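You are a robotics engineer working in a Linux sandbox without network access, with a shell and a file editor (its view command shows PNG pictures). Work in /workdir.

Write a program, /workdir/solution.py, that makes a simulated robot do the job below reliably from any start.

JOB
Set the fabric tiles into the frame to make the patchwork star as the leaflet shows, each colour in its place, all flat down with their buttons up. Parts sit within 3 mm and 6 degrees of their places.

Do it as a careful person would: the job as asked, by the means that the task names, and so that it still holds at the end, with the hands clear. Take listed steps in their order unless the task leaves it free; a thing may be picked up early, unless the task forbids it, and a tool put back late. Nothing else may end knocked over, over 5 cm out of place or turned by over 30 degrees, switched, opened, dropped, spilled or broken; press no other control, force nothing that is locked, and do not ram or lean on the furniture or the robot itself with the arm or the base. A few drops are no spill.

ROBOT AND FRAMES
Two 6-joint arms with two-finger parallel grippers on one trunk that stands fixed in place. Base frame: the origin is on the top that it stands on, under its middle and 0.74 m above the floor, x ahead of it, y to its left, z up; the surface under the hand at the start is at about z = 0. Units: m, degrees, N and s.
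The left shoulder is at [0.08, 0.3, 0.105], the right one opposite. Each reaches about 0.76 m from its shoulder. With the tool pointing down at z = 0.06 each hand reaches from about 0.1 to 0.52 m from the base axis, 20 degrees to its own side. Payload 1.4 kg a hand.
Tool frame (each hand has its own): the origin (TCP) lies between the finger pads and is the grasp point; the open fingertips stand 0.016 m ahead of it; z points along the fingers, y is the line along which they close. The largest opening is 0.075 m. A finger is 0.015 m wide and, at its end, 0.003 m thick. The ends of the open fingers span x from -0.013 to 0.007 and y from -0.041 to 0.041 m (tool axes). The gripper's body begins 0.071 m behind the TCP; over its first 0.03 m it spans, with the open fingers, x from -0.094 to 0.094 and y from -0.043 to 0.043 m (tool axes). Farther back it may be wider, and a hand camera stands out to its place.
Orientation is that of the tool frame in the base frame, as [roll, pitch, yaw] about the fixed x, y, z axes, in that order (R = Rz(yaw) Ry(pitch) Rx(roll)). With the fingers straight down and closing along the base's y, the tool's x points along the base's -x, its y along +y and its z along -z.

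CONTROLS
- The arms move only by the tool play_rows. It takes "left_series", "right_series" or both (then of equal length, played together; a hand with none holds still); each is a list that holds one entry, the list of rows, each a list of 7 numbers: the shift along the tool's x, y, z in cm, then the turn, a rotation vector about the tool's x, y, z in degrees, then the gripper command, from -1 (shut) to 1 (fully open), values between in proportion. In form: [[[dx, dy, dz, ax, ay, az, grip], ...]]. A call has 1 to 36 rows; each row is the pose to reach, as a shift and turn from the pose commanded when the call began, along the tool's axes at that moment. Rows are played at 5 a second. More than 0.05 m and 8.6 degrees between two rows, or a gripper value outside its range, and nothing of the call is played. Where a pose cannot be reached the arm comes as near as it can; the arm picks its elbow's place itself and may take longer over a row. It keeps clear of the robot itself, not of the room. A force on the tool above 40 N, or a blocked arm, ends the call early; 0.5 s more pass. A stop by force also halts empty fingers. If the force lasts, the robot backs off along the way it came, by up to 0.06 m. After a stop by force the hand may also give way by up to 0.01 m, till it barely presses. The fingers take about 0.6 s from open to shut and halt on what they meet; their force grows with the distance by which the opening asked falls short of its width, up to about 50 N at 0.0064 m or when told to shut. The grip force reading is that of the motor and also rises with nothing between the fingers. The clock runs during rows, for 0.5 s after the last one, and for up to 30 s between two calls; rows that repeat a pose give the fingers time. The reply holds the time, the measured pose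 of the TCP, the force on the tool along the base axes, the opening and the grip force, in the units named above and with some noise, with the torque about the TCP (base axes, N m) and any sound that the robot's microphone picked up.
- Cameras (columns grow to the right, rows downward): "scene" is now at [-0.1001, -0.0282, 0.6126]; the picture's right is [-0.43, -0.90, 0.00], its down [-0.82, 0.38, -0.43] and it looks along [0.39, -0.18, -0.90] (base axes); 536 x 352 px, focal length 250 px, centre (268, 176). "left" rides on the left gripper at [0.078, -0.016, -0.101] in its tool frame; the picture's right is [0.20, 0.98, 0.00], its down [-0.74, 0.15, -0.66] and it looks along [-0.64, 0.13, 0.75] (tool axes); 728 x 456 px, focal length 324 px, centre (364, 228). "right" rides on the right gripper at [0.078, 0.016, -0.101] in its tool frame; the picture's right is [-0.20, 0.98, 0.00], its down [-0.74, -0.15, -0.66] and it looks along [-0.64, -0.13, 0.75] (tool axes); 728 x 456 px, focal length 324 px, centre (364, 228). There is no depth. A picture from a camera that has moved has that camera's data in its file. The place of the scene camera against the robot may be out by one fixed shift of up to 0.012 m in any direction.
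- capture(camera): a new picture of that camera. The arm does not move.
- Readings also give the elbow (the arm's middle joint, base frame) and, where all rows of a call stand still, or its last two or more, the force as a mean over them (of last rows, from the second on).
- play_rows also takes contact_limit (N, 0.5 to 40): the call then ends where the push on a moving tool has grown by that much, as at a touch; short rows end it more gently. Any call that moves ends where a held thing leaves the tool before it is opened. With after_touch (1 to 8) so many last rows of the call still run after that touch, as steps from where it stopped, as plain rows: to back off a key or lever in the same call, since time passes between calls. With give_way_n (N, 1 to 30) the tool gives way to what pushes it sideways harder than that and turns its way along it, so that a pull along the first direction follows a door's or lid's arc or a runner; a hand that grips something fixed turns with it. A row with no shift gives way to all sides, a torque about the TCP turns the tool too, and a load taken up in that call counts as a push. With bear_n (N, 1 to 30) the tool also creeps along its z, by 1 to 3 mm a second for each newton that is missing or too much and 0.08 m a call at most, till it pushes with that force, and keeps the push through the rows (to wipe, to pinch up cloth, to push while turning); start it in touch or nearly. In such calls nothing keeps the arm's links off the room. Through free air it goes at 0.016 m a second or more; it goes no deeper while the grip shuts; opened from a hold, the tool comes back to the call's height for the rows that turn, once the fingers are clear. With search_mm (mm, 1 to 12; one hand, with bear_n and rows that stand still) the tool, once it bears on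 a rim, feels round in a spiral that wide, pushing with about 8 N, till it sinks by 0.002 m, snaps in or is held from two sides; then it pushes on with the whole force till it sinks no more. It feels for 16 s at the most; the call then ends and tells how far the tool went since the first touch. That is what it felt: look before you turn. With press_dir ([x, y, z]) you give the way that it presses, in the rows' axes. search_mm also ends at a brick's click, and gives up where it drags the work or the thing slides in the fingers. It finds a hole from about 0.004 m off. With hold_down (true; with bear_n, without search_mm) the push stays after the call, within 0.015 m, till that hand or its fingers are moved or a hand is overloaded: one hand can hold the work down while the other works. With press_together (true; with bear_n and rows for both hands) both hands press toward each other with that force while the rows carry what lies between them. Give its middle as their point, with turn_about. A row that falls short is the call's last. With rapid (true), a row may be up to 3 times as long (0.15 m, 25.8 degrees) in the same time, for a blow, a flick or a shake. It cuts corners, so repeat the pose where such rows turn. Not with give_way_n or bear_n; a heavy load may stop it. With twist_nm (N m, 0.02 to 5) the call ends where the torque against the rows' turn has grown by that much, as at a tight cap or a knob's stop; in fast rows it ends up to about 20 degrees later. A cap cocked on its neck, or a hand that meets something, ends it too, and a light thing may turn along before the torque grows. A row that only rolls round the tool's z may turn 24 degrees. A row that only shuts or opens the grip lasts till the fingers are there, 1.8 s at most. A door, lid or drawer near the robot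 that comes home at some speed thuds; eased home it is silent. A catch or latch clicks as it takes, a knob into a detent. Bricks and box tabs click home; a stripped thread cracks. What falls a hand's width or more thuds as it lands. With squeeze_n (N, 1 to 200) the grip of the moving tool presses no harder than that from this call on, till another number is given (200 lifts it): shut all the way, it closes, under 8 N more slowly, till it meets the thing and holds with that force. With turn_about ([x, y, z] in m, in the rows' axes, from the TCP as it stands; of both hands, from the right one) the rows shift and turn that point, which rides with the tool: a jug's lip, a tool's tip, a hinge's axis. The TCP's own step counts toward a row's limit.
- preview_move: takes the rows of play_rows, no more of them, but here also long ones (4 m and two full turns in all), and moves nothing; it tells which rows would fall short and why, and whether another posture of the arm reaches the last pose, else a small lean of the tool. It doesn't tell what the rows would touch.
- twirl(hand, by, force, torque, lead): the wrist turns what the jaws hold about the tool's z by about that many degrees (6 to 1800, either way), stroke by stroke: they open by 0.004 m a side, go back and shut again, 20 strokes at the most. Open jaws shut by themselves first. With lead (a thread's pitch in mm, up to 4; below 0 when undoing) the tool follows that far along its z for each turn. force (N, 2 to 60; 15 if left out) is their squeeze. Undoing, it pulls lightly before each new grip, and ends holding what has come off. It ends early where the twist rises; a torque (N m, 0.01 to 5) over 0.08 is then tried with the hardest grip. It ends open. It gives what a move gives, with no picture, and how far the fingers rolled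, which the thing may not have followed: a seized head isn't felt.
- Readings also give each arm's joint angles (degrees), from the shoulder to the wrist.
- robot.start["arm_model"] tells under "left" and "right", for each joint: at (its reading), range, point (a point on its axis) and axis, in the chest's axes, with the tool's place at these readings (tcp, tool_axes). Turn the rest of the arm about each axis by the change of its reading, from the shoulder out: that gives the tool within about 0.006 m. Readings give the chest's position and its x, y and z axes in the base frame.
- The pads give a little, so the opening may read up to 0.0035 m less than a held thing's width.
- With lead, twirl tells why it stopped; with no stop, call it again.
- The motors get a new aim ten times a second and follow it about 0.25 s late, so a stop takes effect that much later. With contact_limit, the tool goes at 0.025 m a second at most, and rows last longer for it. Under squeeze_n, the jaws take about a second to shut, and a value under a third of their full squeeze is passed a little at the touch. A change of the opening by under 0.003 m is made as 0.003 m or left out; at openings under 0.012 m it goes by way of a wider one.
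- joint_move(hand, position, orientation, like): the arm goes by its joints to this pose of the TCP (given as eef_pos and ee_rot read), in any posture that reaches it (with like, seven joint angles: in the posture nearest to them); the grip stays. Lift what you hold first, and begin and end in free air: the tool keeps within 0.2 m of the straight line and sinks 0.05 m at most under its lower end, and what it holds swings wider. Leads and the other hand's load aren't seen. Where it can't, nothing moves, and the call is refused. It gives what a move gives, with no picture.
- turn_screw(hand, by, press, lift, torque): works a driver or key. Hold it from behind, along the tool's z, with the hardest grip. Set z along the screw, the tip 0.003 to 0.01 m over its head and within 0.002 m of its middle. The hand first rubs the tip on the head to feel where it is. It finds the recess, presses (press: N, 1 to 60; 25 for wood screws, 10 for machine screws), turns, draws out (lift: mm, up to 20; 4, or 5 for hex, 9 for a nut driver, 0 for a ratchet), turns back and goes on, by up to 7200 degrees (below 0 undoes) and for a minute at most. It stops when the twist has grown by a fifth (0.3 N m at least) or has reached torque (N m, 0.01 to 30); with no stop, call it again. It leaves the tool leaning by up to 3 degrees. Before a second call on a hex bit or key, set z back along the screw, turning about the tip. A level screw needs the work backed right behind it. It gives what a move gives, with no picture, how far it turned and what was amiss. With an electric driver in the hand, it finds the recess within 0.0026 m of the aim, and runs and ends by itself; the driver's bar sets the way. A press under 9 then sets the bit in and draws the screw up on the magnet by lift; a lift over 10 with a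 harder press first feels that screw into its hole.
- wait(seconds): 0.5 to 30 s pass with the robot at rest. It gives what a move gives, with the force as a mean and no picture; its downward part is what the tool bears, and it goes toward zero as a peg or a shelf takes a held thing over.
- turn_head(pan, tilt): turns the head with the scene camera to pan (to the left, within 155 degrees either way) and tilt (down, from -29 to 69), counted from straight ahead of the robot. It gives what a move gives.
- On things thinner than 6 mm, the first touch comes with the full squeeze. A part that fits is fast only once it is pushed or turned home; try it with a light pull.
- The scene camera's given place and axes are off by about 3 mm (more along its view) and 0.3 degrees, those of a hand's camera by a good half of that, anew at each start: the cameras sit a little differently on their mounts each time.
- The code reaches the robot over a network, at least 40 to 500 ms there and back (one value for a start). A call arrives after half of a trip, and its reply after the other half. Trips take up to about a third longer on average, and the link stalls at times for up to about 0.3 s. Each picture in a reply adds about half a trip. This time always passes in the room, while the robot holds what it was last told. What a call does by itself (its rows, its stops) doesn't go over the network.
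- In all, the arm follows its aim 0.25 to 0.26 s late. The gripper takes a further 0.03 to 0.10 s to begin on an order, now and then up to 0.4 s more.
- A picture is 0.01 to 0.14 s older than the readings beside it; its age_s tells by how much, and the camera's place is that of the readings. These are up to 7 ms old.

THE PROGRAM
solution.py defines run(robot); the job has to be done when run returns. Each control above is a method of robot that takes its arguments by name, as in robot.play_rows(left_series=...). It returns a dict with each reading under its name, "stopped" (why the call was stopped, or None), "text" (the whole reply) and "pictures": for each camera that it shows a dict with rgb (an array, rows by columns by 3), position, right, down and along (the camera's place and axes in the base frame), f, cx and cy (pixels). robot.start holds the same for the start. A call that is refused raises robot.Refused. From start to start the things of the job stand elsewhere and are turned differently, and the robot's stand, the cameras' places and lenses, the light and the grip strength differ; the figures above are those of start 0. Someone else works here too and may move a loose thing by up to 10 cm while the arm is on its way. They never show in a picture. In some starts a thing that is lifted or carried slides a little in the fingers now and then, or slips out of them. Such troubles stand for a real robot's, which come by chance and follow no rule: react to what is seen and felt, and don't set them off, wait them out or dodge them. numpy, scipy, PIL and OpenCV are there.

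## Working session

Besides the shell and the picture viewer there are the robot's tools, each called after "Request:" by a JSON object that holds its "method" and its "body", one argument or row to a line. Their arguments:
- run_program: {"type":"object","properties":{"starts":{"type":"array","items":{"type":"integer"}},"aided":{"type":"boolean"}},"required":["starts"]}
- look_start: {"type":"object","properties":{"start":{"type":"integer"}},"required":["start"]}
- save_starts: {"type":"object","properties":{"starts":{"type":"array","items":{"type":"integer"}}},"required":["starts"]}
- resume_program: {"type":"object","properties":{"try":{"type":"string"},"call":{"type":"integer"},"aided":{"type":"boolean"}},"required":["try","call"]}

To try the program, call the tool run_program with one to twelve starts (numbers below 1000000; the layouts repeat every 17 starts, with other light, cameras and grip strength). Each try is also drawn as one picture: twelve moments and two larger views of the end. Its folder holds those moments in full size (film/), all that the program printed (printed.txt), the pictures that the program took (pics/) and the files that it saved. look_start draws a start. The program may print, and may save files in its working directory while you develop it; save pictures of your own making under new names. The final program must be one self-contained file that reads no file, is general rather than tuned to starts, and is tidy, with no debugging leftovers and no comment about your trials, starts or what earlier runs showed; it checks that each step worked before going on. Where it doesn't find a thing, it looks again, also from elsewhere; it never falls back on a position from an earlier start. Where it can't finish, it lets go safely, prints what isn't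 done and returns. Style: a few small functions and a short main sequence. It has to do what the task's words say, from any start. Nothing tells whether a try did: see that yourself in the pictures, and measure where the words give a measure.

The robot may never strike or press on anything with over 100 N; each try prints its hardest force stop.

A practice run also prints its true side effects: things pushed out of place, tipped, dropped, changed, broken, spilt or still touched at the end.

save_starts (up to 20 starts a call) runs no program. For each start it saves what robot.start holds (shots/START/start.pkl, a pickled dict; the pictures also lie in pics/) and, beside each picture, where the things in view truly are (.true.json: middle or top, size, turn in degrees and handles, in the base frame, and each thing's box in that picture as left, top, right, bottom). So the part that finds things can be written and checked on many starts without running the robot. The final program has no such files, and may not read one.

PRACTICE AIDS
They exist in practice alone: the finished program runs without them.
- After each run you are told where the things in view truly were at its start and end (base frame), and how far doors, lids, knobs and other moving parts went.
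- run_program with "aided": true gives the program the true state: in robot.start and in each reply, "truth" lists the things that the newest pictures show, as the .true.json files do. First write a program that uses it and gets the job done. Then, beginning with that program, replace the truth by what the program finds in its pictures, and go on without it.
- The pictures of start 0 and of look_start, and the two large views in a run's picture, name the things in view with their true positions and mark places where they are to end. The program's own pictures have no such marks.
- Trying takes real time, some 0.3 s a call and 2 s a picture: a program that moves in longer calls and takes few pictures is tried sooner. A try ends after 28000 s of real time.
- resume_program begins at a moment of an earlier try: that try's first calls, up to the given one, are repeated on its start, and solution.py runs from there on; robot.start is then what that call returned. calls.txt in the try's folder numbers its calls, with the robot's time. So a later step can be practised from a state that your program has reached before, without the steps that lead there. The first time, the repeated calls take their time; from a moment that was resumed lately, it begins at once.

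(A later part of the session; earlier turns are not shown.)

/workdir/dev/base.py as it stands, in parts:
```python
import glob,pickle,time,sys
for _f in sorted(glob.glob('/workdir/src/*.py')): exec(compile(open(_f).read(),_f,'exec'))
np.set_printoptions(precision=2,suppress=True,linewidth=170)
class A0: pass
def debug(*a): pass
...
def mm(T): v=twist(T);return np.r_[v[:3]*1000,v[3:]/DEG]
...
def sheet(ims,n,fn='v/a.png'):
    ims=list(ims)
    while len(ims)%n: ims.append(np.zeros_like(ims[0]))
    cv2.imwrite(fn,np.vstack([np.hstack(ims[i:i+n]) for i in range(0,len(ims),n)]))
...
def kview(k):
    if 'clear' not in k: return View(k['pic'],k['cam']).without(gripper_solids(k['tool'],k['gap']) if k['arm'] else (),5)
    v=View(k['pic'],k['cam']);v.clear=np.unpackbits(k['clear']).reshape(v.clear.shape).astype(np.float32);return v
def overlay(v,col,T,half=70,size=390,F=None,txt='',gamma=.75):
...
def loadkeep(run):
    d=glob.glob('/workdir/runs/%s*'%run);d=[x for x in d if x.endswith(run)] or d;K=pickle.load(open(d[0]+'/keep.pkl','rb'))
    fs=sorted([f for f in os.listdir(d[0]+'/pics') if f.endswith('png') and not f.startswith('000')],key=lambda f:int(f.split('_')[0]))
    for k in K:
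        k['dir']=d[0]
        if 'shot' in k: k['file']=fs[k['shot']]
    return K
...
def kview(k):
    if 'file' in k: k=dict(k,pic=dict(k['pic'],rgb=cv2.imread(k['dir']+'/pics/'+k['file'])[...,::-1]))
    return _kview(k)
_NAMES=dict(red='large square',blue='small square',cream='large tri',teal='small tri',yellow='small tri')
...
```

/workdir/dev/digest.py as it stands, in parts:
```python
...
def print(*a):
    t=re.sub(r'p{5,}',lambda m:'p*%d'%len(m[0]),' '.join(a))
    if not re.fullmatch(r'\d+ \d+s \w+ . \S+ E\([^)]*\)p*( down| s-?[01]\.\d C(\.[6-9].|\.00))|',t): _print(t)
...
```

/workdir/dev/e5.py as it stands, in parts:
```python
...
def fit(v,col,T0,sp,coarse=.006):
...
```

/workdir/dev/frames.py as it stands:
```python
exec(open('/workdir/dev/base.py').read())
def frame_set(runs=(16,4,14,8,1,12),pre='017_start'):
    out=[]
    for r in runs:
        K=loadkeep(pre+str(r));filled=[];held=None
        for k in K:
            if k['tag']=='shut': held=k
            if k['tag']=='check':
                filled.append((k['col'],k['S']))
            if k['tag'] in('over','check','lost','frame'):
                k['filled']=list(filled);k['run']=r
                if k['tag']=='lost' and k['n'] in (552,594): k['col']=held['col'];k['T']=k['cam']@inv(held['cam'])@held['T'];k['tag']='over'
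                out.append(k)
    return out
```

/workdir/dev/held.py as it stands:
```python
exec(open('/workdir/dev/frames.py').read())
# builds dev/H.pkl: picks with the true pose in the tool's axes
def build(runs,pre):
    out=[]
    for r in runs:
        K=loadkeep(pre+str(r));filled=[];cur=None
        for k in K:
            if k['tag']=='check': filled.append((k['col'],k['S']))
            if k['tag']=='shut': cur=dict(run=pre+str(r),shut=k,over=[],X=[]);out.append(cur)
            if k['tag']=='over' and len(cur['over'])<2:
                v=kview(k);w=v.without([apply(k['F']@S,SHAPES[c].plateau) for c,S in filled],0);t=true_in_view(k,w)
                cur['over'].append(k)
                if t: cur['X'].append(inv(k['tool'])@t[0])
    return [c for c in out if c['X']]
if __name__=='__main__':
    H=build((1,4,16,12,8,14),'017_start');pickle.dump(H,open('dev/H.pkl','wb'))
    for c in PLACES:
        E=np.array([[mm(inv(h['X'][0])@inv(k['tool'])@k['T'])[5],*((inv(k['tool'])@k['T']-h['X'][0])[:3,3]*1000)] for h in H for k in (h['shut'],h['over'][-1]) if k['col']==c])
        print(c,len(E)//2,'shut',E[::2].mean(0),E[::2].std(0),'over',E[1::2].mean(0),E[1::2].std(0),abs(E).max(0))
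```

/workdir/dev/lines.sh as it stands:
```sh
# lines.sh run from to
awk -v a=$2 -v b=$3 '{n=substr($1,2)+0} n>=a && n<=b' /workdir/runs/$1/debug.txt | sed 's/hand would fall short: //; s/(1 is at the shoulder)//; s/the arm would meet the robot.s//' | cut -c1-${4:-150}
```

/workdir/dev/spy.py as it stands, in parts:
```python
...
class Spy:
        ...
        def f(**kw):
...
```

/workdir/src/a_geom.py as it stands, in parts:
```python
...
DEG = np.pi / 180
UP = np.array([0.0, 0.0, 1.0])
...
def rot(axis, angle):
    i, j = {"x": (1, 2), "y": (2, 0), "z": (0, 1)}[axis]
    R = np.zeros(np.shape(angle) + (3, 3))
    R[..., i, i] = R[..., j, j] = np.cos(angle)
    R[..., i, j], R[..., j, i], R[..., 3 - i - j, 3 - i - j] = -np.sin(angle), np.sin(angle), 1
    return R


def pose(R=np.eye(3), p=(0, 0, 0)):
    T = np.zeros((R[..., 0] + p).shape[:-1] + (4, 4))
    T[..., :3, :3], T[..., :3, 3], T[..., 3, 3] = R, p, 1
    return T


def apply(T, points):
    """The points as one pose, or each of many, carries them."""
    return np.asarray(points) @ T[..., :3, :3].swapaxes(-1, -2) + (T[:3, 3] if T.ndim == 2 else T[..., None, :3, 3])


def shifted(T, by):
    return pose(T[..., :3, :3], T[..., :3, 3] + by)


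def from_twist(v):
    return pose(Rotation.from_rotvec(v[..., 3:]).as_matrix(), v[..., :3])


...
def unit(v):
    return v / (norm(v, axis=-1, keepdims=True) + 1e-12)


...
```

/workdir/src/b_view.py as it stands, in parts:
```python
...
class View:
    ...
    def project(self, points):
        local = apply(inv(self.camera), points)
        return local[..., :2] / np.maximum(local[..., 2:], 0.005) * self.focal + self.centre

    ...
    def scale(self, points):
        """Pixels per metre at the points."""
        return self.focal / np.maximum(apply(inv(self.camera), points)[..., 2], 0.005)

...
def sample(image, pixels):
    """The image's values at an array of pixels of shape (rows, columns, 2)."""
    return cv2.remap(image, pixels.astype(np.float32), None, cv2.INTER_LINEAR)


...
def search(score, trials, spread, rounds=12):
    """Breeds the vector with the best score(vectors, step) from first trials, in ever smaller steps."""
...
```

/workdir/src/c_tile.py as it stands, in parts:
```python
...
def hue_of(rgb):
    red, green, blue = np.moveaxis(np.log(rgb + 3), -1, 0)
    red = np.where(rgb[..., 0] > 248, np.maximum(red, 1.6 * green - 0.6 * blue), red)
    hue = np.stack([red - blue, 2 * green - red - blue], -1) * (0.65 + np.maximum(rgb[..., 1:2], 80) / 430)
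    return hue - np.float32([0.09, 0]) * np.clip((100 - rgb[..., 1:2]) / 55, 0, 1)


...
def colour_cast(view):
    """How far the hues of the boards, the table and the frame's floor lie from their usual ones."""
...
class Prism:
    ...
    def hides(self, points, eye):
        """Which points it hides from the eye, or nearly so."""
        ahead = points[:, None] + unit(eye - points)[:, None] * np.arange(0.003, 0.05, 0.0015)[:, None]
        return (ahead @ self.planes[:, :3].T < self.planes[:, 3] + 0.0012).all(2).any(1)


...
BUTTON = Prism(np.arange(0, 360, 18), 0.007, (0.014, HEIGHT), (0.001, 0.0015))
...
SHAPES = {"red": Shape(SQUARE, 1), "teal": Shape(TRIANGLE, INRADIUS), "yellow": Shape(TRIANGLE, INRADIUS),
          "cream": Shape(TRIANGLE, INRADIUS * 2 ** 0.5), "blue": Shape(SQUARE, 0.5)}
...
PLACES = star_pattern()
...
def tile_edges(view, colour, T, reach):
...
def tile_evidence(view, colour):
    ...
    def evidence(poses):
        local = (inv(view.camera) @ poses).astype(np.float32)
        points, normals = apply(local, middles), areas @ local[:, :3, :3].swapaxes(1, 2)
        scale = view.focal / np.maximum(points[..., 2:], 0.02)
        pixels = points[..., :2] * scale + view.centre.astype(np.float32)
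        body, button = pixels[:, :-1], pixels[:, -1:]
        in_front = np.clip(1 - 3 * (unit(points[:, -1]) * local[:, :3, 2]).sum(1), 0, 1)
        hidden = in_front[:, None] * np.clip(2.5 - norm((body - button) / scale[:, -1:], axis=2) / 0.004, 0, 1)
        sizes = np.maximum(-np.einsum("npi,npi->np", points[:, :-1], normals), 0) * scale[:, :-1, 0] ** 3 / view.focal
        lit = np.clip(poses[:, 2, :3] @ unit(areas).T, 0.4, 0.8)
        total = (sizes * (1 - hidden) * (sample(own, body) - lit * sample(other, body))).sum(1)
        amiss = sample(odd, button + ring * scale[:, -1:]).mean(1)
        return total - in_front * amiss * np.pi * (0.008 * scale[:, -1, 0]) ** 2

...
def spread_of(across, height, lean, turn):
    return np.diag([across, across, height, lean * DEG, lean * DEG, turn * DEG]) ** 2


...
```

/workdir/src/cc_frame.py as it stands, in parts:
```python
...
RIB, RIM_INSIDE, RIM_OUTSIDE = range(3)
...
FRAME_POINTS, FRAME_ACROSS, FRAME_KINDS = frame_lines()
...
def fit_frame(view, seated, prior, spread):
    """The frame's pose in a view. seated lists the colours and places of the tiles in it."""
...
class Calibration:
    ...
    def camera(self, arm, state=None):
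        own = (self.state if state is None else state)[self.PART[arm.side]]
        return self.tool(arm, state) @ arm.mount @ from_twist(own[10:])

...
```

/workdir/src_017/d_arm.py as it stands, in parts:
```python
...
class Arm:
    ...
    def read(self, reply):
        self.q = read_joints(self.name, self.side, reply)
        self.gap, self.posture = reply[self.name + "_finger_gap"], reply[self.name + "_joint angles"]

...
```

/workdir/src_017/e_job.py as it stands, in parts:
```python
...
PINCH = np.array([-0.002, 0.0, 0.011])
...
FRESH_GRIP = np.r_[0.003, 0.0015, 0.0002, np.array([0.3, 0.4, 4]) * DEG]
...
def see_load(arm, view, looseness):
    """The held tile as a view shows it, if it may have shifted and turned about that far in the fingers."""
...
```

View /workdir/v/a.png

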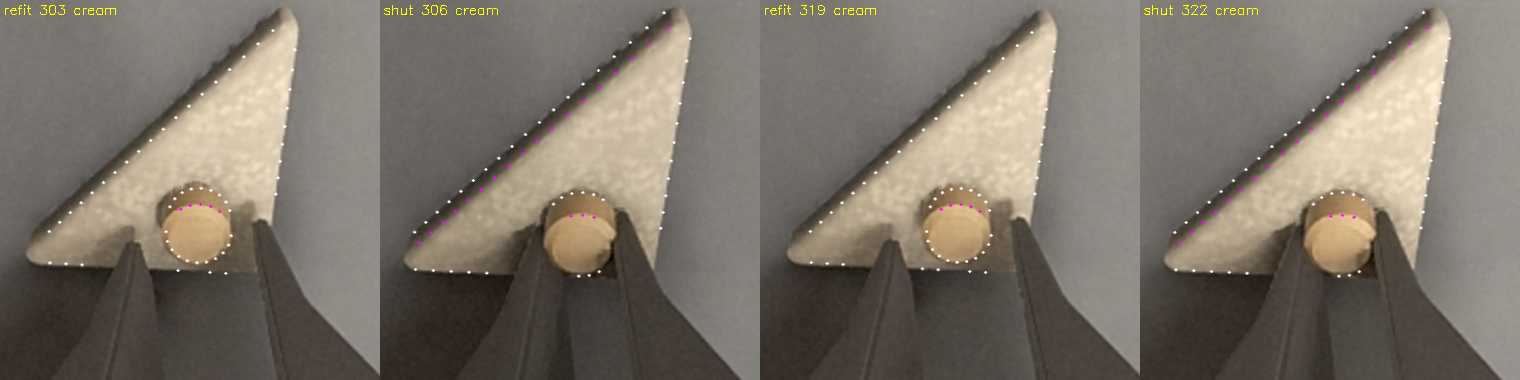

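```bash
cd /workdir && sh dev/lines.sh 017_start16 294 350 150 | head -40; sh dev/lines.sh 017_start1 1170 1209 150 | head -50;  sh dev/lines.sh 017_start1 1522 1560 150 | grep -v "align\|frame"
```

```text
[294 491] ===== cream right [ 0.39 -0.25  0.02]
[297 494] examine ['62 0.96 0.94 3'] vs true [ -0.2 -11.1  -8.7] yaw -1 tilt 3/0
[298 494] grasp -0.0 [  4.79  25.31   5.05 -35.21  -0.63 -10.23] 0.05227542239114574
[301 500] refit 0.81 0.75 vs true [  1.7 -11.9  -9.1] yaw -1 tilt 5/0
[301 500] align [-2.72 -0.58  6.26  0.1  -0.11 -0.32] [ 0.27  1.11  0.53 -0.43 -0.52  0.73]
[303 502] refit 0.87 0.75 vs true [  1.9 -11.9  -9.2] yaw -2 tilt 5/0
[303 502] align [-0.14 -0.38 -0.02  0.02  0.04  0.06] [ 0.22  1.12  0.49 -0.36 -0.53  0.72]
[304 506] touch 24.3 got 8.8 [ -0.48   0.77 -15.49  -0.06  -0.45  -0.26] [5.6, 0.8, 13.0]
[306 508] load 0.88 0.65 34 [ 6.63 -0.06  0.04] [ 0.09 -0.02  0.12] 0.013
[306 508] TROUBLE the fingers hold only the button's rim
[310 517] ===== cream right [ 0.39 -0.25  0.02]
[313 520] examine ['59 0.93 0.94 3'] vs true [ -0.3 -10.5  -8.6] yaw -1 tilt 3/0
[314 520] grasp -0.0 [  4.68  25.38   4.94 -35.07  -0.48  -9.87] 0.05240285735497234
[317 525] refit 0.84 0.76 vs true [  1.2 -11.8  -9. ] yaw -1 tilt 4/0
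[317 525] align [-2.22 -1.01  6.15  0.17 -0.19 -0.02] [ 0.31  1.    0.65 -0.51 -0.61  0.53]
[319 528] refit 0.84 0.74 vs true [  1.8 -12.1  -9.5] yaw -1 tilt 4/0
[319 528] align [-1.26 -0.3   1.12  0.08 -0.04 -0.01] [ 0.32  1.14  0.59 -0.6  -0.67  0.64]
[320 532] touch 24.3 got 8.6 [ -0.03   0.32 -15.72  -0.08  -0.02  -0.09] [6.0, 0.4, 14.3]
[322 534] load 0.86 0.65 33 [ 6.52 -0.05  0.04] [ 0.09 -0.02 -0.06] 0.013
[322 534] TROUBLE the fingers hold only the button's rim
[326 542] ===== cream right [ 0.39 -0.25  0.02]
[329 546] examine ['61 0.94 0.94 2'] vs true [  0.1 -10.6  -8.1] yaw -1 tilt 3/0
[330 546] grasp 5.0 [  3.66  20.8   10.92 -40.55  -2.29 -23.6 ] 0.05818440174607639
[333 551] refit 0.88 0.71 vs true [  0.9 -13.1  -7.7] yaw -1 tilt 4/0
[333 551] align [-1.49 -1.5   5.78  0.06 -0.13 -0.14] [ 0.33  0.97  0.65 -0.5  -0.52  0.5 ]
[335 554] refit 0.84 0.66 vs true [  2.5 -13.7  -6.6] yaw -1 tilt 4/0
[335 554] align [-2.08  0.02 -0.36  0.22  0.15 -0.12] [ 0.39  1.27  0.36 -0.28 -0.66  0.72]
[337 556] refit 0.90 0.75 vs true [  0.9 -13.1  -7.4] yaw -1 tilt 4/0
[337 556] align [ 2.23 -0.87  1.7   0.03 -0.06 -0.13] [ 0.31  1.05  0.88 -0.68 -0.67  0.78]
[339 559] refit 0.85 0.66 vs true [  1.6 -13.3  -7.8] yaw -1 tilt 5/0
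[339 559] align [-2.32  0.44 -0.36 -0.14 -0.58  0.12] [ 0.34  0.87  0.73 -0.93 -0.72  0.71]
[341 562] refit 0.92 0.71 vs true [  1.3 -13.3  -7.7] yaw -1 tilt 5/0
[341 562] align [ 0.9   0.41  0.22  0.11  0.16 -0.11] [ 0.46  1.11  0.64 -0.58 -0.74  0.65]
[342 566] touch 24.3 got 10.2 [ -1.06   0.1  -14.05  -0.    -0.07  -0.15] [5.0, -0.1, 13.4]
[344 568] load 0.91 0.61 24 [ 5.44 -0.2   0.03] [ 0.08 -0.15  0.43] 0.013
[344 568] seat 3 0.15879156323407506 [ 47.85  40.59 -22.3  -24.81   0.33  -2.75]
[347 575] load 0.96 0.52 23 [ 0.04  0.04 -0.11] [ 0.08 -0.05 -0.13] 0.0131
[347 575] load 0.92 0.52 21 [ 0.41  0.02 -0.79] [ 0.08 -0.68 -0.04] 0.0131
[347 575] frame 0.93 of 188 [ 0.22  0.24 -0.45  0.04 -0.12 -0.04]
[347 575] align [-0.46 -0.3   7.66  0.32 -0.03 -0.04] [ 0.31  1.51  0.21 -0.19 -0.77  0.55]
[1170 1697] ===== cream left [-0.02  0.64  0.01]
[1173 1702] examine ['42 0.96 0.66 2'] vs true [-5.1  5.3  2.6] yaw -0 tilt 3/0
[1174 1702] grasp -0.0 [106.31  25.56   4.3  -32.54   0.57  30.84] 0.05557403215900765
[1177 1707] refit 0.95 0.34 vs true [-5.6  3.9  6.2] yaw -1 tilt 2/0
[1177 1707] align [0.7  1.02 3.14 0.12 0.15 0.21] [ 0.25  1.12  0.74 -0.49 -0.59  0.59]
[1178 1710] touch 24.3 got 14.3 [ 0.98 -0.19 -9.91  0.16  0.16 -0.4 ] [-2.3, 4.5, 10.9]
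[1180 1712] load 0.39 0.28 1 [-6.75 -0.34 -0.06] [0.02 0.07 0.91] 0.013
[1180 1712] seat 2 0.08570886751159008 [-37.01   7.07  26.57 -33.87  -0.77  -3.92]
[1184 1723] load 0.38 0.32 1 [-0.3   0.51 -0.16] [-0.   -0.14 -1.5 ] 0.013
[1184 1723] load 0.33 0.30 0 [-0.07  0.21 -1.29] [-0.   -1.2  -1.03] 0.013
[1184 1723] frame 0.93 of 217 [ 0.47  0.51 -0.56 -0.24 -0.02 -0.19]
[1184 1723] align [1.52 0.36 8.66 0.54 0.04 1.41] [ 0.44  0.62  0.95 -0.52 -0.78  0.49]
[1186 1725] load 0.35 0.31 0 [-0.33  0.51 -0.17] [-0.01 -0.15 -1.52] 0.013
[1186 1725] load 0.38 0.28 0 [ 0.16  0.27 -1.24] [-0.03 -3.17 -0.74] 0.013
[1186 1725] frame 0.88 of 208 [ 0.47  0.46 -0.31 -0.23 -0.04 -0.08]
[1186 1725] align [-1.34 -0.42 -0.23 -0.17 -0.03  0.33] [ 0.15  0.82  0.67 -0.51 -0.57  0.46]
[1188 1728] load 0.33 0.30 0 [-0.27  0.52 -0.15] [-0.01 -0.14 -1.55] 0.013
[1188 1728] load 0.36 0.27 0 [ 0.36  0.13 -1.9 ] [ 0.01 -2.17 -1.04] 0.013
[1188 1728] frame 0.87 of 205 [ 0.17 -0.17 -0.29 -0.22 -0.07 -0.14]
[1188 1728] align [-0.14  0.25  0.64  0.07 -0.04  0.01] [ 0.36  0.84  0.8  -0.61 -0.69  0.41]
[1189 1731] touch 22.9 got 9.2 [ -0.18  -0.82 -13.68   0.05  -0.15  -0.28] [2.7, -3.9, 15.5]
[1189 1731] unwiggled -7.8
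[1190 1734] sunk -7.7 vs true [ 6.3 -5.  -8. ] yaw 2 tilt 0/1 F[0.339, 0.15] -89.0
[1193 1738] load 0.40 0.29 1 [-0.48  0.59 -0.23] [-0.02 -0.13  0.31] 0.013
[1193 1738] load 0.40 0.27 1 [ 0.01  0.15 -1.75] [ 0.01 -1.5   1.05] 0.013
[1193 1738] frame 0.95 of 207 [ 0.05 -0.04 -0.24 -0.18 -0.05 -0.13]
[1193 1738] align [ 0.77  0.    7.68  0.19 -0.12 -2.2 ] [ 0.31  0.62  0.78 -0.44 -0.48  0.81]
[1195 1741] load 0.34 0.27 0 [-0.43  0.58 -0.22] [-0.02 -0.09  0.39] 0.013
[1195 1741] load 0.33 0.24 0 [-0.82  0.13 -1.13] [-0.01 -1.75  1.79] 0.013
[1195 1741] frame 0.85 of 215 [ 0.07  0.22 -0.13 -0.17 -0.05 -0.  ]
[1195 1741] align [-0.15  0.14  1.09  0.17 -0.17  0.09] [ 0.37  0.64  1.01 -0.78 -0.64  0.46]
[1196 1744] touch 22.9 got 9.6 [  1.6   -0.99 -13.22   0.49   0.03  -0.52] [3.1, -3.2, 15.9]
[1196 1744] unwiggled -7.4
[1197 1748] sunk -7.7 vs true [ 8.3 -6.5 -8. ] yaw -0 tilt 0/1 F[0.339, 0.15] -89.0
[1200 1752] load 0.34 0.28 0 [-0.43  0.61 -0.22] [-0.03 -0.1   0.43] 0.013
[1200 1752] load 0.37 0.27 0 [-0.5   0.15 -1.46] [-0.01 -1.73  1.53] 0.013
[1200 1752] frame 0.95 of 208 [ 0.23 -0.04 -0.04 -0.16 -0.09 -0.07]
[1200 1752] align [-0.38 -0.05  7.72  0.38 -0.12 -0.03] [ 0.34  0.8   0.64 -0.46 -0.73  0.37]
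[1202 1754] load 0.33 0.27 0 [-0.49  0.59 -0.23] [-0.03 -0.11  0.45] 0.013
[1202 1754] load 0.39 0.25 1 [-0.47  0.16 -1.3 ] [-0.01 -2.27  1.76] 0.013
[1202 1754] frame 0.88 of 210 [-0.02  0.22 -0.1  -0.12 -0.06  0.03]
[1202 1754] align [-0.18 -0.12  1.62  0.01  2.39 -1.65] [ 0.27  1.03  0.57 -0.4  -0.7   0.68]
[1203 1757] touch 22.9 got 8.7 [  2.76  -0.73 -14.11   0.34   0.04  -0.28] [1.1, 0.0, 13.2]
[1203 1757] unwiggled -8.3
[1204 1761] sunk -8.0 vs true [ 9.3 -8.  -8. ] yaw -2 tilt 0/2 F[0.339, 0.15] -89.0
[1209 1766] frame 0.88 of 228 [-0.28  1.21 -0.36  0.03  0.06  0.33]
[1209 1766] CHECK 0.70 0.54 27 [ 6.28  3.23  0.02  8.99 -4.54 -1.04] vs true [  8.3  -5.3 -10. ] yaw 1 tilt 0/17 F[0.339, 0.15] -89.0
[1209 1766] ===== cream left [0.26 0.15 0.02]
[1522 2286] CHECK 0.86 0.72 37 [ 0.47 -0.11 -0.04 -0.21 -1.48  0.51] vs true [ 0.8 -0.8  0. ] yaw 0 tilt 0/0 F[0.339, 0.15] -89.0
[1522 2286] ===== blue left [0.22 0.4  0.02]
[1525 2290] examine ['37 0.84 0.88 1'] vs true [-3.   2.  -0.9] yaw -1 tilt 1/0
[1526 2290] grasp -5.0 [ 37.59   0.65  36.13 -31.59  -1.2   19.7 ] 0.053525938121732786
[1529 2294] refit 0.82 0.59 vs true [-3.4  3.1  0.3] yaw -0 tilt 2/0
[1530 2298] touch 22.1 got 15.0 [-0.06 -0.35 -7.19  0.03 -0.14 -0.16] [1.3, 0.0, 8.7]
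[1532 2300] load 0.82 0.46 13 [-0.05  0.33  0.03] [-0.01 -0.14  2.16] 0.013
[1532 2300] seat 1 0.1777598905329444 [-16.28   6.23  28.95 -30.31  -2.3   21.27]
[1535 2307] load 0.92 0.41 14 [ 0.06 -0.08 -0.03] [-0.03 -0.2   0.49] 0.013
[1535 2307] load 0.87 0.41 12 [ 0.15 -0.08 -0.04] [-0.05 -0.48  0.52] 0.013
[1537 2309] load 0.89 0.42 13 [ 0.17 -0.27 -0.11] [-0.01 -0.19  0.56] 0.013
[1537 2309] load 0.92 0.41 14 [ 0.79 -0.3  -0.78] [ 0.02 -1.94  0.63] 0.013
[1538 2313] touch 22.5 got 12.0 [ -0.79  -0.16 -10.67   0.62  -0.46  -0.59] [2.1, -1.0, 12.4]
[1538 2313] unwiggled -5.0
[1539 2316] sunk -4.6 vs true [ 0.8 -0.2 -5. ] yaw -1 tilt 0/8 F[0.339, 0.15] -89.0
[1542 2320] load 0.46 0.45 3 [ 0.21 -0.   -0.1 ] [0.   0.29 1.52] 0.0132
[1542 2320] load 0.50 0.45 3 [0.31 0.14 0.04] [-0.05 -5.27  4.78] 0.0132
[1544 2322] load 0.62 0.43 7 [ 0.87  0.11 -0.04] [0.01 0.63 1.64] 0.013
[1544 2322] load 0.88 0.42 13 [ 0.38 -0.09 -0.74] [-0.02  6.54  1.82] 0.013
[1545 2326] touch 22.5 got 9.5 [  2.16   0.58 -13.06   1.14   1.33  -1.21] [4.9, -0.2, 14.8]
[1545 2326] unwiggled -7.5
[1546 2329] sunk -7.5 vs true [ 4.8 -0.2 -7. ] yaw -2 tilt 0/2 F[0.339, 0.15] -89.0
[1549 2333] load 0.46 0.42 3 [ 0.42  0.04 -0.03] [-0.    0.32  1.82] 0.0132
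[1549 2333] load 0.60 0.42 5 [0.32 0.2  0.49] [-0.03 -9.02  7.42] 0.0132
[1551 2336] load 0.53 0.48 5 [ 0.42  0.1  -0.06] [0.   0.52 1.76] 0.0132
[1551 2336] load 0.88 0.46 14 [ 0.13 -0.03 -0.4 ] [-0.06  6.49  2.6 ] 0.0132
[1553 2339] load 0.42 0.42 2 [ 0.52  0.07 -0.01] [-0.    0.46  1.82] 0.013
[1553 2339] load 0.50 0.43 3 [0.28 0.2  0.64] [-0.02 -8.17  7.94] 0.013
[1555 2341] load 0.47 0.44 3 [ 0.41  0.13 -0.09] [-0.01  0.34  1.79] 0.013
[1555 2341] load 0.88 0.42 13 [ 0.29  0.02 -0.6 ] [-0.07  6.54  2.12] 0.013
[1557 2344] load 0.45 0.41 2 [ 0.58  0.07 -0.03] [0.   0.39 1.67] 0.013
[1557 2344] load 0.60 0.41 4 [0.12 0.15 0.91] [ 0.02 -9.01  9.35] 0.013
[1558 2347] touch 22.6 got 8.8 [  2.76   0.07 -13.54   0.49  -0.8   -0.11] [2.3, -0.9, 11.9]
[1558 2347] unwiggled -8.2
[1559 2351] sunk -3.4 vs true [ 3.8  1.8 -5. ] yaw -9 tilt 0/10 F[0.339, 0.15] -89.0
```

```bash
cd /workdir && grep -h -A1 unwiggled runs/017_*/debug.txt | grep -v "^--" | cut -d' ' -f3-14 | paste - - | cut -c1-90; python3 - <<'E'
import re,glob
import numpy as np
for d in sorted(glob.glob('runs/017_*')):
    out=[];st=None
    for l in open(d+'/debug.txt'):
        w=l.split()
        if w[2]=='=====': col=w[3][0]+w[4][0]
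        if w[2]=='grasp': st=abs(float(w[3]))<30;got=None
        if w[2]=='touch': got=float(w[5])
        if w[2]=='load' and st:
            x=float(re.search(r'\] load.*?\[ *(\S+)',l)[1]);out.append('%s%+.0f/%+.0f'%(col,got-17,x));st=False
    print(d[-7:],' '.join(out))
E
```

```text
unwiggled -7.8	sunk -7.7 vs true [ 6.3 -5.  -8. ] yaw 2
unwiggled -7.4	sunk -7.7 vs true [ 8.3 -6.5 -8. ] yaw -0 tilt
unwiggled -8.3	sunk -8.0 vs true [ 9.3 -8.  -8. ] yaw -2
unwiggled -5.0	sunk -4.6 vs true [ 0.8 -0.2 -5. ] yaw -1 tilt
unwiggled -7.5	sunk -7.5 vs true [ 4.8 -0.2 -7. ] yaw -2 tilt
unwiggled -8.2	sunk -3.4 vs true [ 3.8  1.8 -5. ] yaw -9
unwiggled -3.2	sunk -2.0 vs true [ 3.7 -0.8 -5. ] yaw -2 tilt
unwiggled -2.9	sunk 1.4 vs true [ 0.9 -0.6  0. ] yaw -1
_start1 rl-2/-1 tr-2/+1 tl-3/+1 tl-3/+1 tl-2/-1 tl-3/-2 yl-3/+0 yl-2/-2 yl-3/+1 yl-4/-1 cr-5/+5 cl-2/-3 cl-2/+4 cl-3/-7 cl-1/-1 cl-2/+1 cl-5/+2 cl-2/+2 cl-3/+1 br-2/+1 br-1/-0 bl-2/-1 bl-2/-0 bl-2/-2
start12 rr-1/-1 tl-2/+1 tr-1/+2 tr-2/+1 tr-1/+0 tr-2/+0 yl-2/+1 yr-1/+1 yr+0/+0 yr-2/-4 cl+0/+1 cr+0/+1 cl+0/+0 cr-1/+1 cr-3/+2 cr-0/-0 cr-1/+2 cr-3/+2
start14 rr-1/+2 tr-2/+2 tl-3/+2 tr-2/+1 tr-4/-0 tr-1/-4 yr-2/+1 yr-4/+2 yr-2/+1 yr-2/+1 yr-2/+1 yr-2/-0 cr-1/+4 cr-1/-0 cl+0/-1 cr-8/+5 cr-4/+3 cr-2/+1 br-3/+2 br-2/+2 br-1/+1 br-1/+2 br-4/-0
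start16 rl-3/+0 tl-4/+1 tr-3/+2 tl-3/+2 tl-3/-0 yr-4/+2 yl-3/+1 yl-3/-0 yl-3/+1 cr-8/+7 cr-8/+7 cr-7/+5 cr-1/-0 cl-5/+4 cl-3/-0 br-3/-0 bl-4/-0 br-1/+2 bl-2/-1
_start4 rl-1/+2 tr-2/+1 tl-3/+0 tr-1/+0 tl-2/+0 yl-1/-0 yr-2/-2 yl-2/-1 yr-2/+1 cl-6/+3 cr+1/-0 cl-1/-1 cr-0/+0 br+0/-2 bl-2/+1 bl-2/+0 br-2/+1 br-0/-1
_start8 rr+2/-2 tl-1/-2 tr-1/+0 tr-1/+1 tr-3/+1 tr+1/-2 yl-2/+0 yr-2/-0 yr-0/+1 yr-4/+4 yr+0/-4 cr-2/+0 cr-1/+2 cl-2/-1 cr-3/+2 cr-3/+1 br-2/+1 br+0/-1 br-1/-0 br-0/-1
```

```bash
cd /workdir && OMP_NUM_THREADS=1 timeout 550 python3 - <<'E'
exec(open('/workdir/dev/base.py').read())
for r in (1,4,16,12,8,14):
    out={1:[],-1:[]}
    for k in loadkeep('017_start%d'%r):
        if k['tag']=='shut' and k['level']:
            ts=[t for t in k['truth'] if t['name'].startswith(_NAMES[k['col']])]
            T=k['tool']@k['prior'];t=min(ts,key=lambda t:norm(t['centre']-T[:3,3]),default=None)
            if t and norm(t['centre']-T[:3,3])<.03: out[k['side']].append('%+.1f(%d)'%((apply(k['tool'],[0,0,.018])[2]-t['centre'][2])*1000,round(t['centre'][2]*1000-12)))
    for s in out: print(r,s,' '.join(out[s]))
E
```

```text
1 1 +1.2(8) +8.1(0) +11.0(0) +5.0(0) +0.3(0) +6.8(0) +4.2(8) +1.5(8) +5.2(8) +4.2(8) +8.7(1) +9.7(0) +9.1(1) +1.5(8) +2.8(8) +3.0(8)
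1 -1 -0.3(8) -3.3(8) -2.0(8)
4 1 -0.2(8) +0.8(8) +1.8(8) +1.0(8) +0.2(8) +0.4(8) +0.5(8)
4 -1 -2.0(8) +0.6(0) -0.3(0) -1.8(8) -1.9(8) -1.6(8)
16 1 +1.5(8) +1.7(8) +3.9(8) +2.5(8) +7.8(0) +1.7(8) +1.4(8) +2.3(8) +0.8(8) +1.5(8) +2.2(0)
16 -1 +0.8(8) -1.4(8) -1.4(8) -0.7(8) -1.3(8) +0.7(8)
12 1 -0.9(8) +1.0(8) -1.6(8)
12 -1 -0.2(8) +2.1(8) +3.4(0) -0.6(8) +0.1(8) +1.0(8) +3.3(9) +1.8(0) +2.9(8) +2.3(8) -0.2(10) +4.5(0)
8 1 -4.3(8) -3.1(8)
8 -1 +2.0(8) +3.4(0) -0.3(0) -1.1(8) +1.7(0) +2.3(8) -0.3(0) +4.5(8) +2.7(0) +0.9(8) -2.0(8)
14 1 
14 -1 +4.2(8) +3.8(8) +4.6(8) +1.8(8) +0.6(0) +6.6(0) +5.0(0) +2.8(0) +9.0(0) +3.9(0) -0.5(8) +2.3(8) +3.9(8) +7.6(8) +8.0(0) +2.3(8)
```

```bash
cd /workdir
OMP_NUM_THREADS=1 timeout 550 python3 - <<'E'
exec(open('/workdir/dev/base.py').read())
H=pickle.load(open('dev/H.pkl','rb'));S={}
def add(n,v,P,cast):
    px=v.project(P);px=px[sample(v.clear,px[None])[0]>.9] if len(px) else px
    if len(px):
        rgb=sample(cv2.GaussianBlur(v.rgb,(0,0),.8),px[None])[0];S.setdefault(n,[]).append(np.c_[rgb[:,1],hue_of(rgb)-cast])
for h in H:
    for k in (h['shut'],h['over'][0]):
        v=kview(k);c=k['col'];T=k['tool']@h['X'][0];cast=colour_cast(v);P=SHAPES[c].patches;eye=apply(inv(T),v.camera[:3,3])
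        top=P[(P[:,5]>0)][:,:3]*[.8,.8,1];top=top[~BUTTON.hides(top,eye)&(norm(top[:,:2],axis=1)>.009)]
        add(c+' top',v,apply(T,top),cast)
        s=P[(P[:,5]==0)&((unit(P[:,3:])*unit(eye-P[:,:3])).sum(1)>.3)&(abs(P[:,2]-.006)<.002)];add(c+' side',v,apply(T,s[:,:3]),cast)
        add('button top',v,apply(T,rot('z',np.arange(6.))[:,0]*.002+.024*UP),cast)
        if k['tag']=='over': add('rim',v,apply(k['F'],FRAME_POINTS[FRAME_KINDS==RIM_OUTSIDE]*[.95,.95,1]),cast)
        else:
            ts=[t for t in k['truth'] if t['name'].startswith(_NAMES[c])];t=min(ts,key=lambda t:norm(t['centre']-T[:3,3]),default=None)
            if t and t['tilt']<1: add('board' if t['centre'][2]>.016 else 'table',v,apply(T,P[P[:,5]==0,:3]*[1.5,1.5,0])[(unit(P[P[:,5]==0,3:])@unit(eye))>.2],cast)
for n in sorted(S):
    A=np.vstack(S[n]);print(n.ljust(11),end='')
    for a,b in ((20,50),(50,75),(75,100),(100,130),(130,170),(170,255)):
        x=A[(A[:,0]>=a)&(A[:,0]<b)]
        print(' %5.2f..%5.2f/%5.2f'%(*np.percentile(x[:,1],[15,85]),np.median(x[:,2])) if len(x)>8 else ' '*19,end='')
    print()
E
```

```text
blue side   -0.15.. 0.24/-0.07 -0.05.. 0.29/-0.04  0.12.. 0.34/-0.01                                                         
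blue top    -0.49..-0.22/-0.13 -0.46..-0.20/-0.13 -0.41..-0.16/-0.11 -0.27..-0.11/-0.10 -0.19..-0.10/-0.09                   
board        0.03.. 0.16/ 0.01  0.03.. 0.07/ 0.01  0.05.. 0.09/ 0.01  0.06.. 0.52/ 0.01  0.06.. 0.57/ 0.02  0.49.. 0.57/ 0.13
button top   0.49.. 0.64/ 0.13  0.46.. 0.56/ 0.11  0.47.. 0.55/ 0.10  0.54.. 0.59/ 0.11  0.52.. 0.60/ 0.13                   
cream side   0.20.. 0.53/ 0.06  0.20.. 0.54/ 0.05  0.33.. 0.55/ 0.07  0.43.. 0.62/ 0.09  0.46.. 0.59/ 0.11                   
cream top    0.30.. 0.50/ 0.08  0.29.. 0.36/ 0.07  0.31.. 0.39/ 0.07  0.34.. 0.40/ 0.08  0.32.. 0.36/ 0.09  0.30.. 0.33/ 0.09
red side     0.13.. 0.43/-0.08  0.39.. 0.48/-0.07                                                                            
red top      0.52.. 0.85/-0.54  0.43.. 0.80/-0.41  0.42.. 0.63/-0.24  0.42.. 0.54/-0.22  0.36.. 0.48/-0.18  0.35.. 0.38/-0.11
rim          0.26.. 0.84/ 0.08  0.58.. 0.81/ 0.07  0.64.. 0.82/ 0.06  0.75.. 0.90/ 0.11  0.76.. 0.90/ 0.16  0.64.. 0.90/ 0.17
table                           0.51.. 0.58/ 0.12  0.50.. 0.55/ 0.10  0.56.. 0.59/ 0.11  0.55.. 0.60/ 0.14  0.53.. 0.57/ 0.14
teal side   -0.08.. 0.33/ 0.15  0.01.. 0.31/ 0.17  0.05.. 0.51/ 0.09  0.08.. 0.59/ 0.09                                      
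teal top    -0.57.. 0.21/ 0.22 -0.66.. 0.12/ 0.54 -0.65..-0.38/ 0.67 -0.67..-0.51/ 0.73                                      
yellow side  0.47.. 1.02/ 0.23  0.57.. 0.97/ 0.24  0.49.. 0.85/ 0.17  0.06.. 0.57/ 0.02                                      
yellow top   0.57.. 1.38/ 0.31  0.70.. 1.34/ 0.38  0.81.. 1.36/ 0.67  1.13.. 1.42/ 0.74  1.19.. 1.45/ 0.80                   
```

```bash
cd /workdir && cat > dev/tune2.py <<'E'
exec(open('/workdir/dev/base.py').read())
H=pickle.load(open('dev/H.pkl','rb'))
def trial(fit,tag='shut',n=3,err=(.003,.0007,0,0,0,3*DEG),cols=PLACES):
    rng=np.random.default_rng(0);E={c:[] for c in cols};t0=time.time();bad=[]
    for i,h in enumerate(H):
        k=h['shut'] if tag=='shut' else h['over'][0];c=k['col'];ds=rng.normal(size=(n,6))*err
        if c not in cols: continue
        v=kview(k);X=h['X'][0]
        for d in ds:
            a=A0();a.tool=k['tool'];a.gap=0;a.load=c,pose(p=PINCH)@from_twist(d)@pose(p=-PINCH)@X
            t=fit(a,v);Y=inv(a.tool)@t.pose
            e=np.r_[(Y-X)[:3,3]*1000,mm(Y@inv(X))[4:],t.share];E[c].append(e)
            if norm(e[:2])>2.2 or abs(e[4])>3: bad.append((i,c[0]))
    for c in cols:
        e=np.array(E[c]);print('  ',c.ljust(6),'mean x %.2f'%e[:,0].mean(),'sd',e[:,:5].std(0),'share %.2f %.2f'%(e[:,5].mean(),np.percentile(e[:,5],5)))
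    print('   bad',len(bad),sorted(set(bad)),'t %.0f'%(time.time()-t0),flush=True)
def patch(fn,*pairs):
    s=open('/workdir/src/'+fn).read()
    for a,b in pairs:
        assert a in s,a
        s=s.replace(a,b)
    exec(s,globals())
E
OMP_NUM_THREADS=1 timeout 550 python3 - <<'E'
exec(open('/workdir/dev/tune2.py').read())
f=lambda a,v:see_load(a,v,FRESH_GRIP)
trial(f)
HUE=('np.float32([0.09, 0]) * np.clip((100 - rgb[..., 1:2]) / 55, 0, 1)','np.float32([1, 0] * np.interp(rgb[..., 1:2], [45, 100, 140, 190], [0.11, 0.04, 0.035, 0]))')
print('hue');patch('c_tile.py',HUE);trial(f)
print('lit');patch('c_tile.py',HUE,('0.4, 0.8)','0.15, 0.8)'));trial(f)
E
```

```text
   red    mean x -1.91 sd [1.09 0.66 0.18 0.21 0.6 ] share 0.74 0.54
   teal   mean x -1.08 sd [0.99 0.46 0.01 0.04 1.66] share 0.72 0.45
   yellow mean x -1.21 sd [1.36 0.69 0.02 0.03 1.43] share 0.71 0.48
   cream  mean x -1.38 sd [1.31 0.59 0.04 0.08 0.58] share 0.75 0.55
   blue   mean x -0.64 sd [1.07 0.58 0.03 0.05 1.03] share 0.75 0.54
   bad 40 [(4, 'y'), (5, 'y'), (9, 'c'), (12, 'c'), (20, 't'), (22, 't'), (24, 'y'), (30, 'c'), (34, 'b'), (35, 'r'), (47, 'c'), (51, 'r'), (58, 'y'), (65, 'r'), (72, 'y'), (78, 'b'), (80, 'r'), (84, 't'), (93, 'b')] t 26
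hue
   red    mean x -1.75 sd [1.01 0.6  0.18 0.2  0.59] share 0.75 0.51
   teal   mean x -1.08 sd [0.99 0.46 0.01 0.04 1.59] share 0.72 0.45
   yellow mean x -1.22 sd [1.35 0.69 0.02 0.03 1.5 ] share 0.71 0.52
   cream  mean x -1.34 sd [1.12 0.6  0.04 0.08 0.56] share 0.75 0.49
   blue   mean x -0.61 sd [1.03 0.58 0.03 0.05 1.05] share 0.76 0.55
   bad 35 [(4, 'y'), (5, 'y'), (9, 'c'), (12, 'c'), (22, 't'), (24, 'y'), (30, 'c'), (34, 'b'), (35, 'r'), (51, 'r'), (56, 'y'), (58, 'y'), (65, 'r'), (72, 'y'), (78, 'b'), (80, 'r'), (84, 't'), (93, 'b')] t 26
lit
   red    mean x -1.61 sd [0.94 0.56 0.19 0.17 0.56] share 0.79 0.58
   teal   mean x -0.96 sd [0.63 0.41 0.01 0.04 1.1 ] share 0.75 0.57
   yellow mean x -1.23 sd [1.36 0.7  0.02 0.03 1.49] share 0.71 0.45
   cream  mean x -1.17 sd [0.59 0.59 0.04 0.08 0.58] share 0.77 0.55
   blue   mean x -0.38 sd [0.54 0.59 0.03 0.06 1.06] share 0.76 0.60
   bad 26 [(4, 'y'), (5, 'y'), (12, 'c'), (20, 't'), (22, 't'), (24, 'y'), (30, 'c'), (34, 'b'), (35, 'r'), (51, 'r'), (58, 'y'), (65, 'r'), (72, 'y'), (84, 't')] t 26
```

```bash
cd /workdir && python3 - <<'E'
s=open('src/c_tile.py').read()
s=s.replace('''    return hue - np.float32([0.09, 0]) * np.clip((100 - rgb[..., 1:2]) / 55, 0, 1)
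''','''    hue[..., 0] -= np.interp(rgb[..., 1], [45, 100, 140, 190], [0.11, 0.04, 0.035, 0])
    return hue
''');open('src/c_tile.py','w').write(s)
E
OMP_NUM_THREADS=1 timeout 550 python3 - <<'E'
exec(open('/workdir/dev/tune2.py').read())
S={}
for h in H:
    for k,X in zip(h['over'],h['X']):
        v=kview(k);c=k['col'];T=k['tool']@X
        P,n,f,w=tile_edges(v,c,T,3);cr,up,ob,sh,st=_E;r=sh/v.scale(apply(T,P))*1000
        for name,m in dict(low=~cr&~ob&(P[:,2]<.003),crease=cr&~ob,topout=~cr&~ob&(P[:,2]>.009),blow=~cr&ob&(P[:,2]<.016),bcrease=cr&ob,btop=~cr&ob&(P[:,2]>.022)).items():
            if (m&(w>0)).sum()>1: S.setdefault((name,c),[]).append((np.median(r[m&(w>0)]),w[m].sum()))
for n in ('low','crease','topout','blow','bcrease','btop'):
    print(n.ljust(8),'  '.join('%s %5.2f+-%.2f w%.1f'%(c[0],np.median(np.array(S[n,c])[:,0]),np.std(np.array(S[n,c])[:,0]),np.mean(np.array(S[n,c])[:,1])) for c in PLACES if (n,c) in S))
ims=[]
for i in (4,5,12,22,35,58):
    h=H[i];k=h['over'][0];ims.append(overlay(kview(k),k['col'],k['tool']@h['X'][0],130 if k['col']=='red' else 80 if k['col']=='cream' else 55,500,txt=str(i)))
sheet(ims,3)
E
```

```text
low      r -0.40+-0.48 w7.1  t -0.66+-0.41 w5.1  y -0.44+-0.45 w4.8  c -0.45+-0.49 w7.5  b -0.35+-0.42 w4.9
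crease   r -0.41+-0.31 w3.2  t -0.25+-0.49 w2.5  y -0.53+-0.56 w2.5  c -0.64+-0.51 w3.2  b -0.31+-0.48 w1.7
topout   r  0.39+-0.31 w40.9  t  0.44+-0.36 w5.1  y  0.39+-0.41 w5.2  c  0.21+-0.55 w11.8  b  0.22+-0.43 w9.3
blow     r -0.29+-0.35 w1.5  t -0.70+-0.37 w1.4  y -0.53+-0.50 w1.3  c -0.57+-0.41 w1.6  b -0.56+-0.46 w1.3
bcrease  r -0.26+-0.48 w0.8  t -0.42+-0.45 w0.8  y -0.33+-0.35 w0.8  c -0.17+-0.56 w0.8  b -0.05+-0.51 w0.8
btop     r  0.31+-0.36 w2.5  t  0.47+-0.44 w2.5  y  0.23+-0.41 w2.4  c  0.28+-0.51 w2.5  b  0.10+-0.52 w2.5
```

View /workdir/v/a.png

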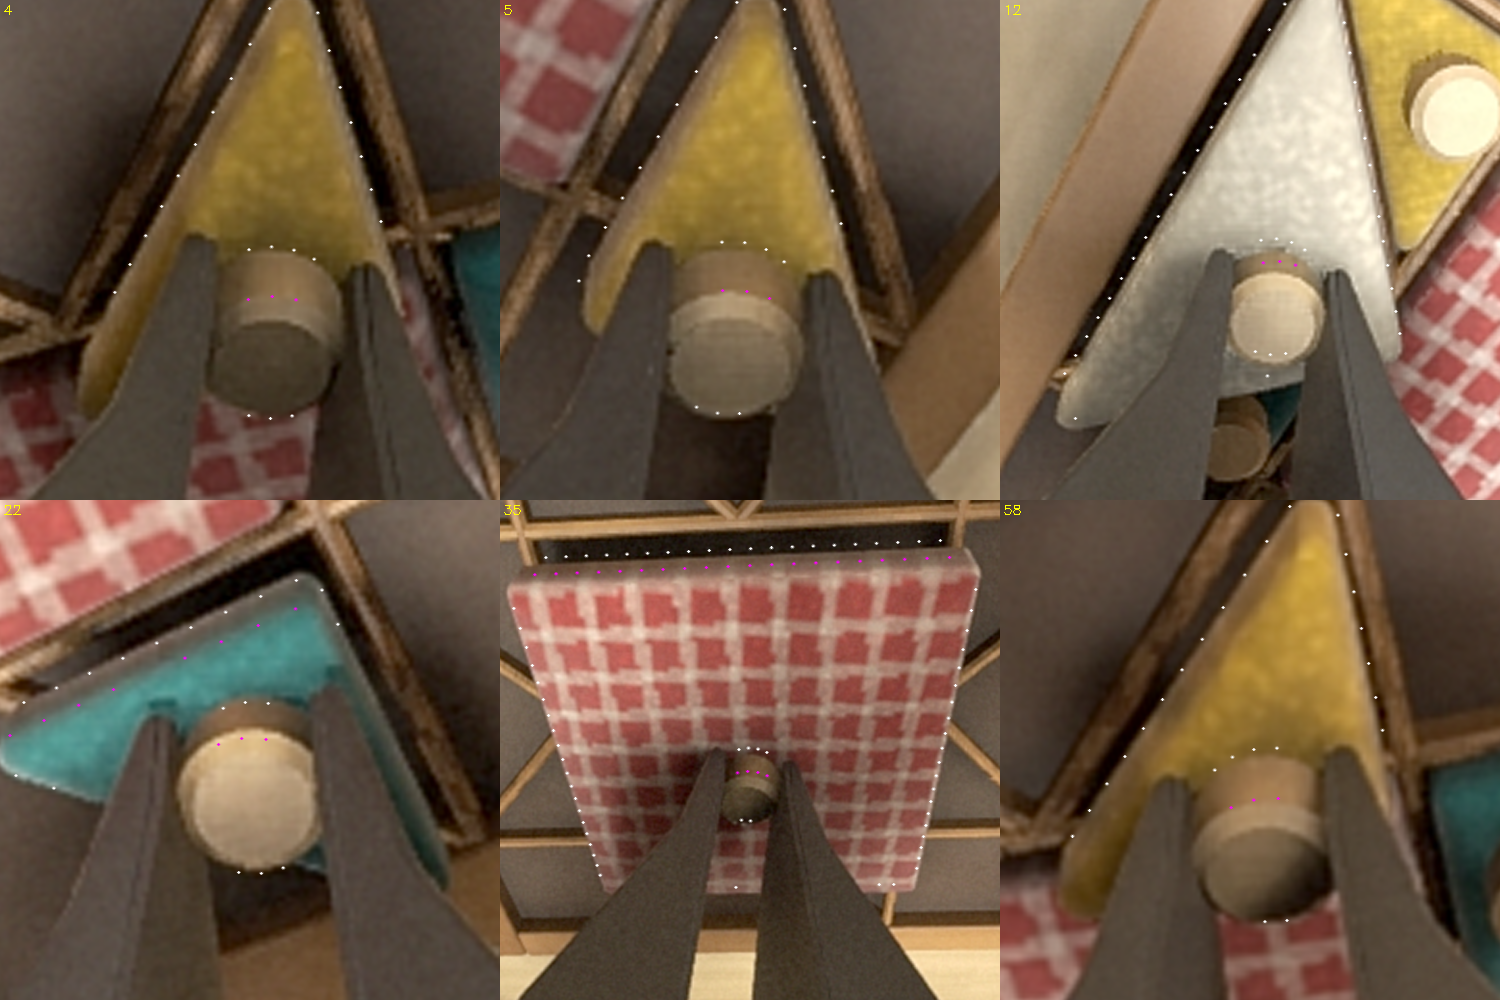

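```bash
cd /workdir && OMP_NUM_THREADS=1 timeout 550 python3 - <<'E'
exec(open('/workdir/dev/frames.py').read())
R=[]
for k in [k for k in frame_set() if k['tag']=='check' and len(k['filled'])>8][::2]:
    v=kview(k);F=k['F'];v.colours
    R.append([fit_frame(v,[(c,shifted(S,d*UP)) for c,S in k['filled']],F,spread_of(.001,.001,.3,.3))[2].mean() for d in (-.0005,0,.0005,.001,.0015,.002)])
print(np.mean(R,0).round(3).tolist(),np.min(R,0))
E
```

```text
[0.671, 0.721, 0.752, 0.74, 0.681, 0.616] [0.53 0.58 0.63 0.64 0.56 0.44]
```

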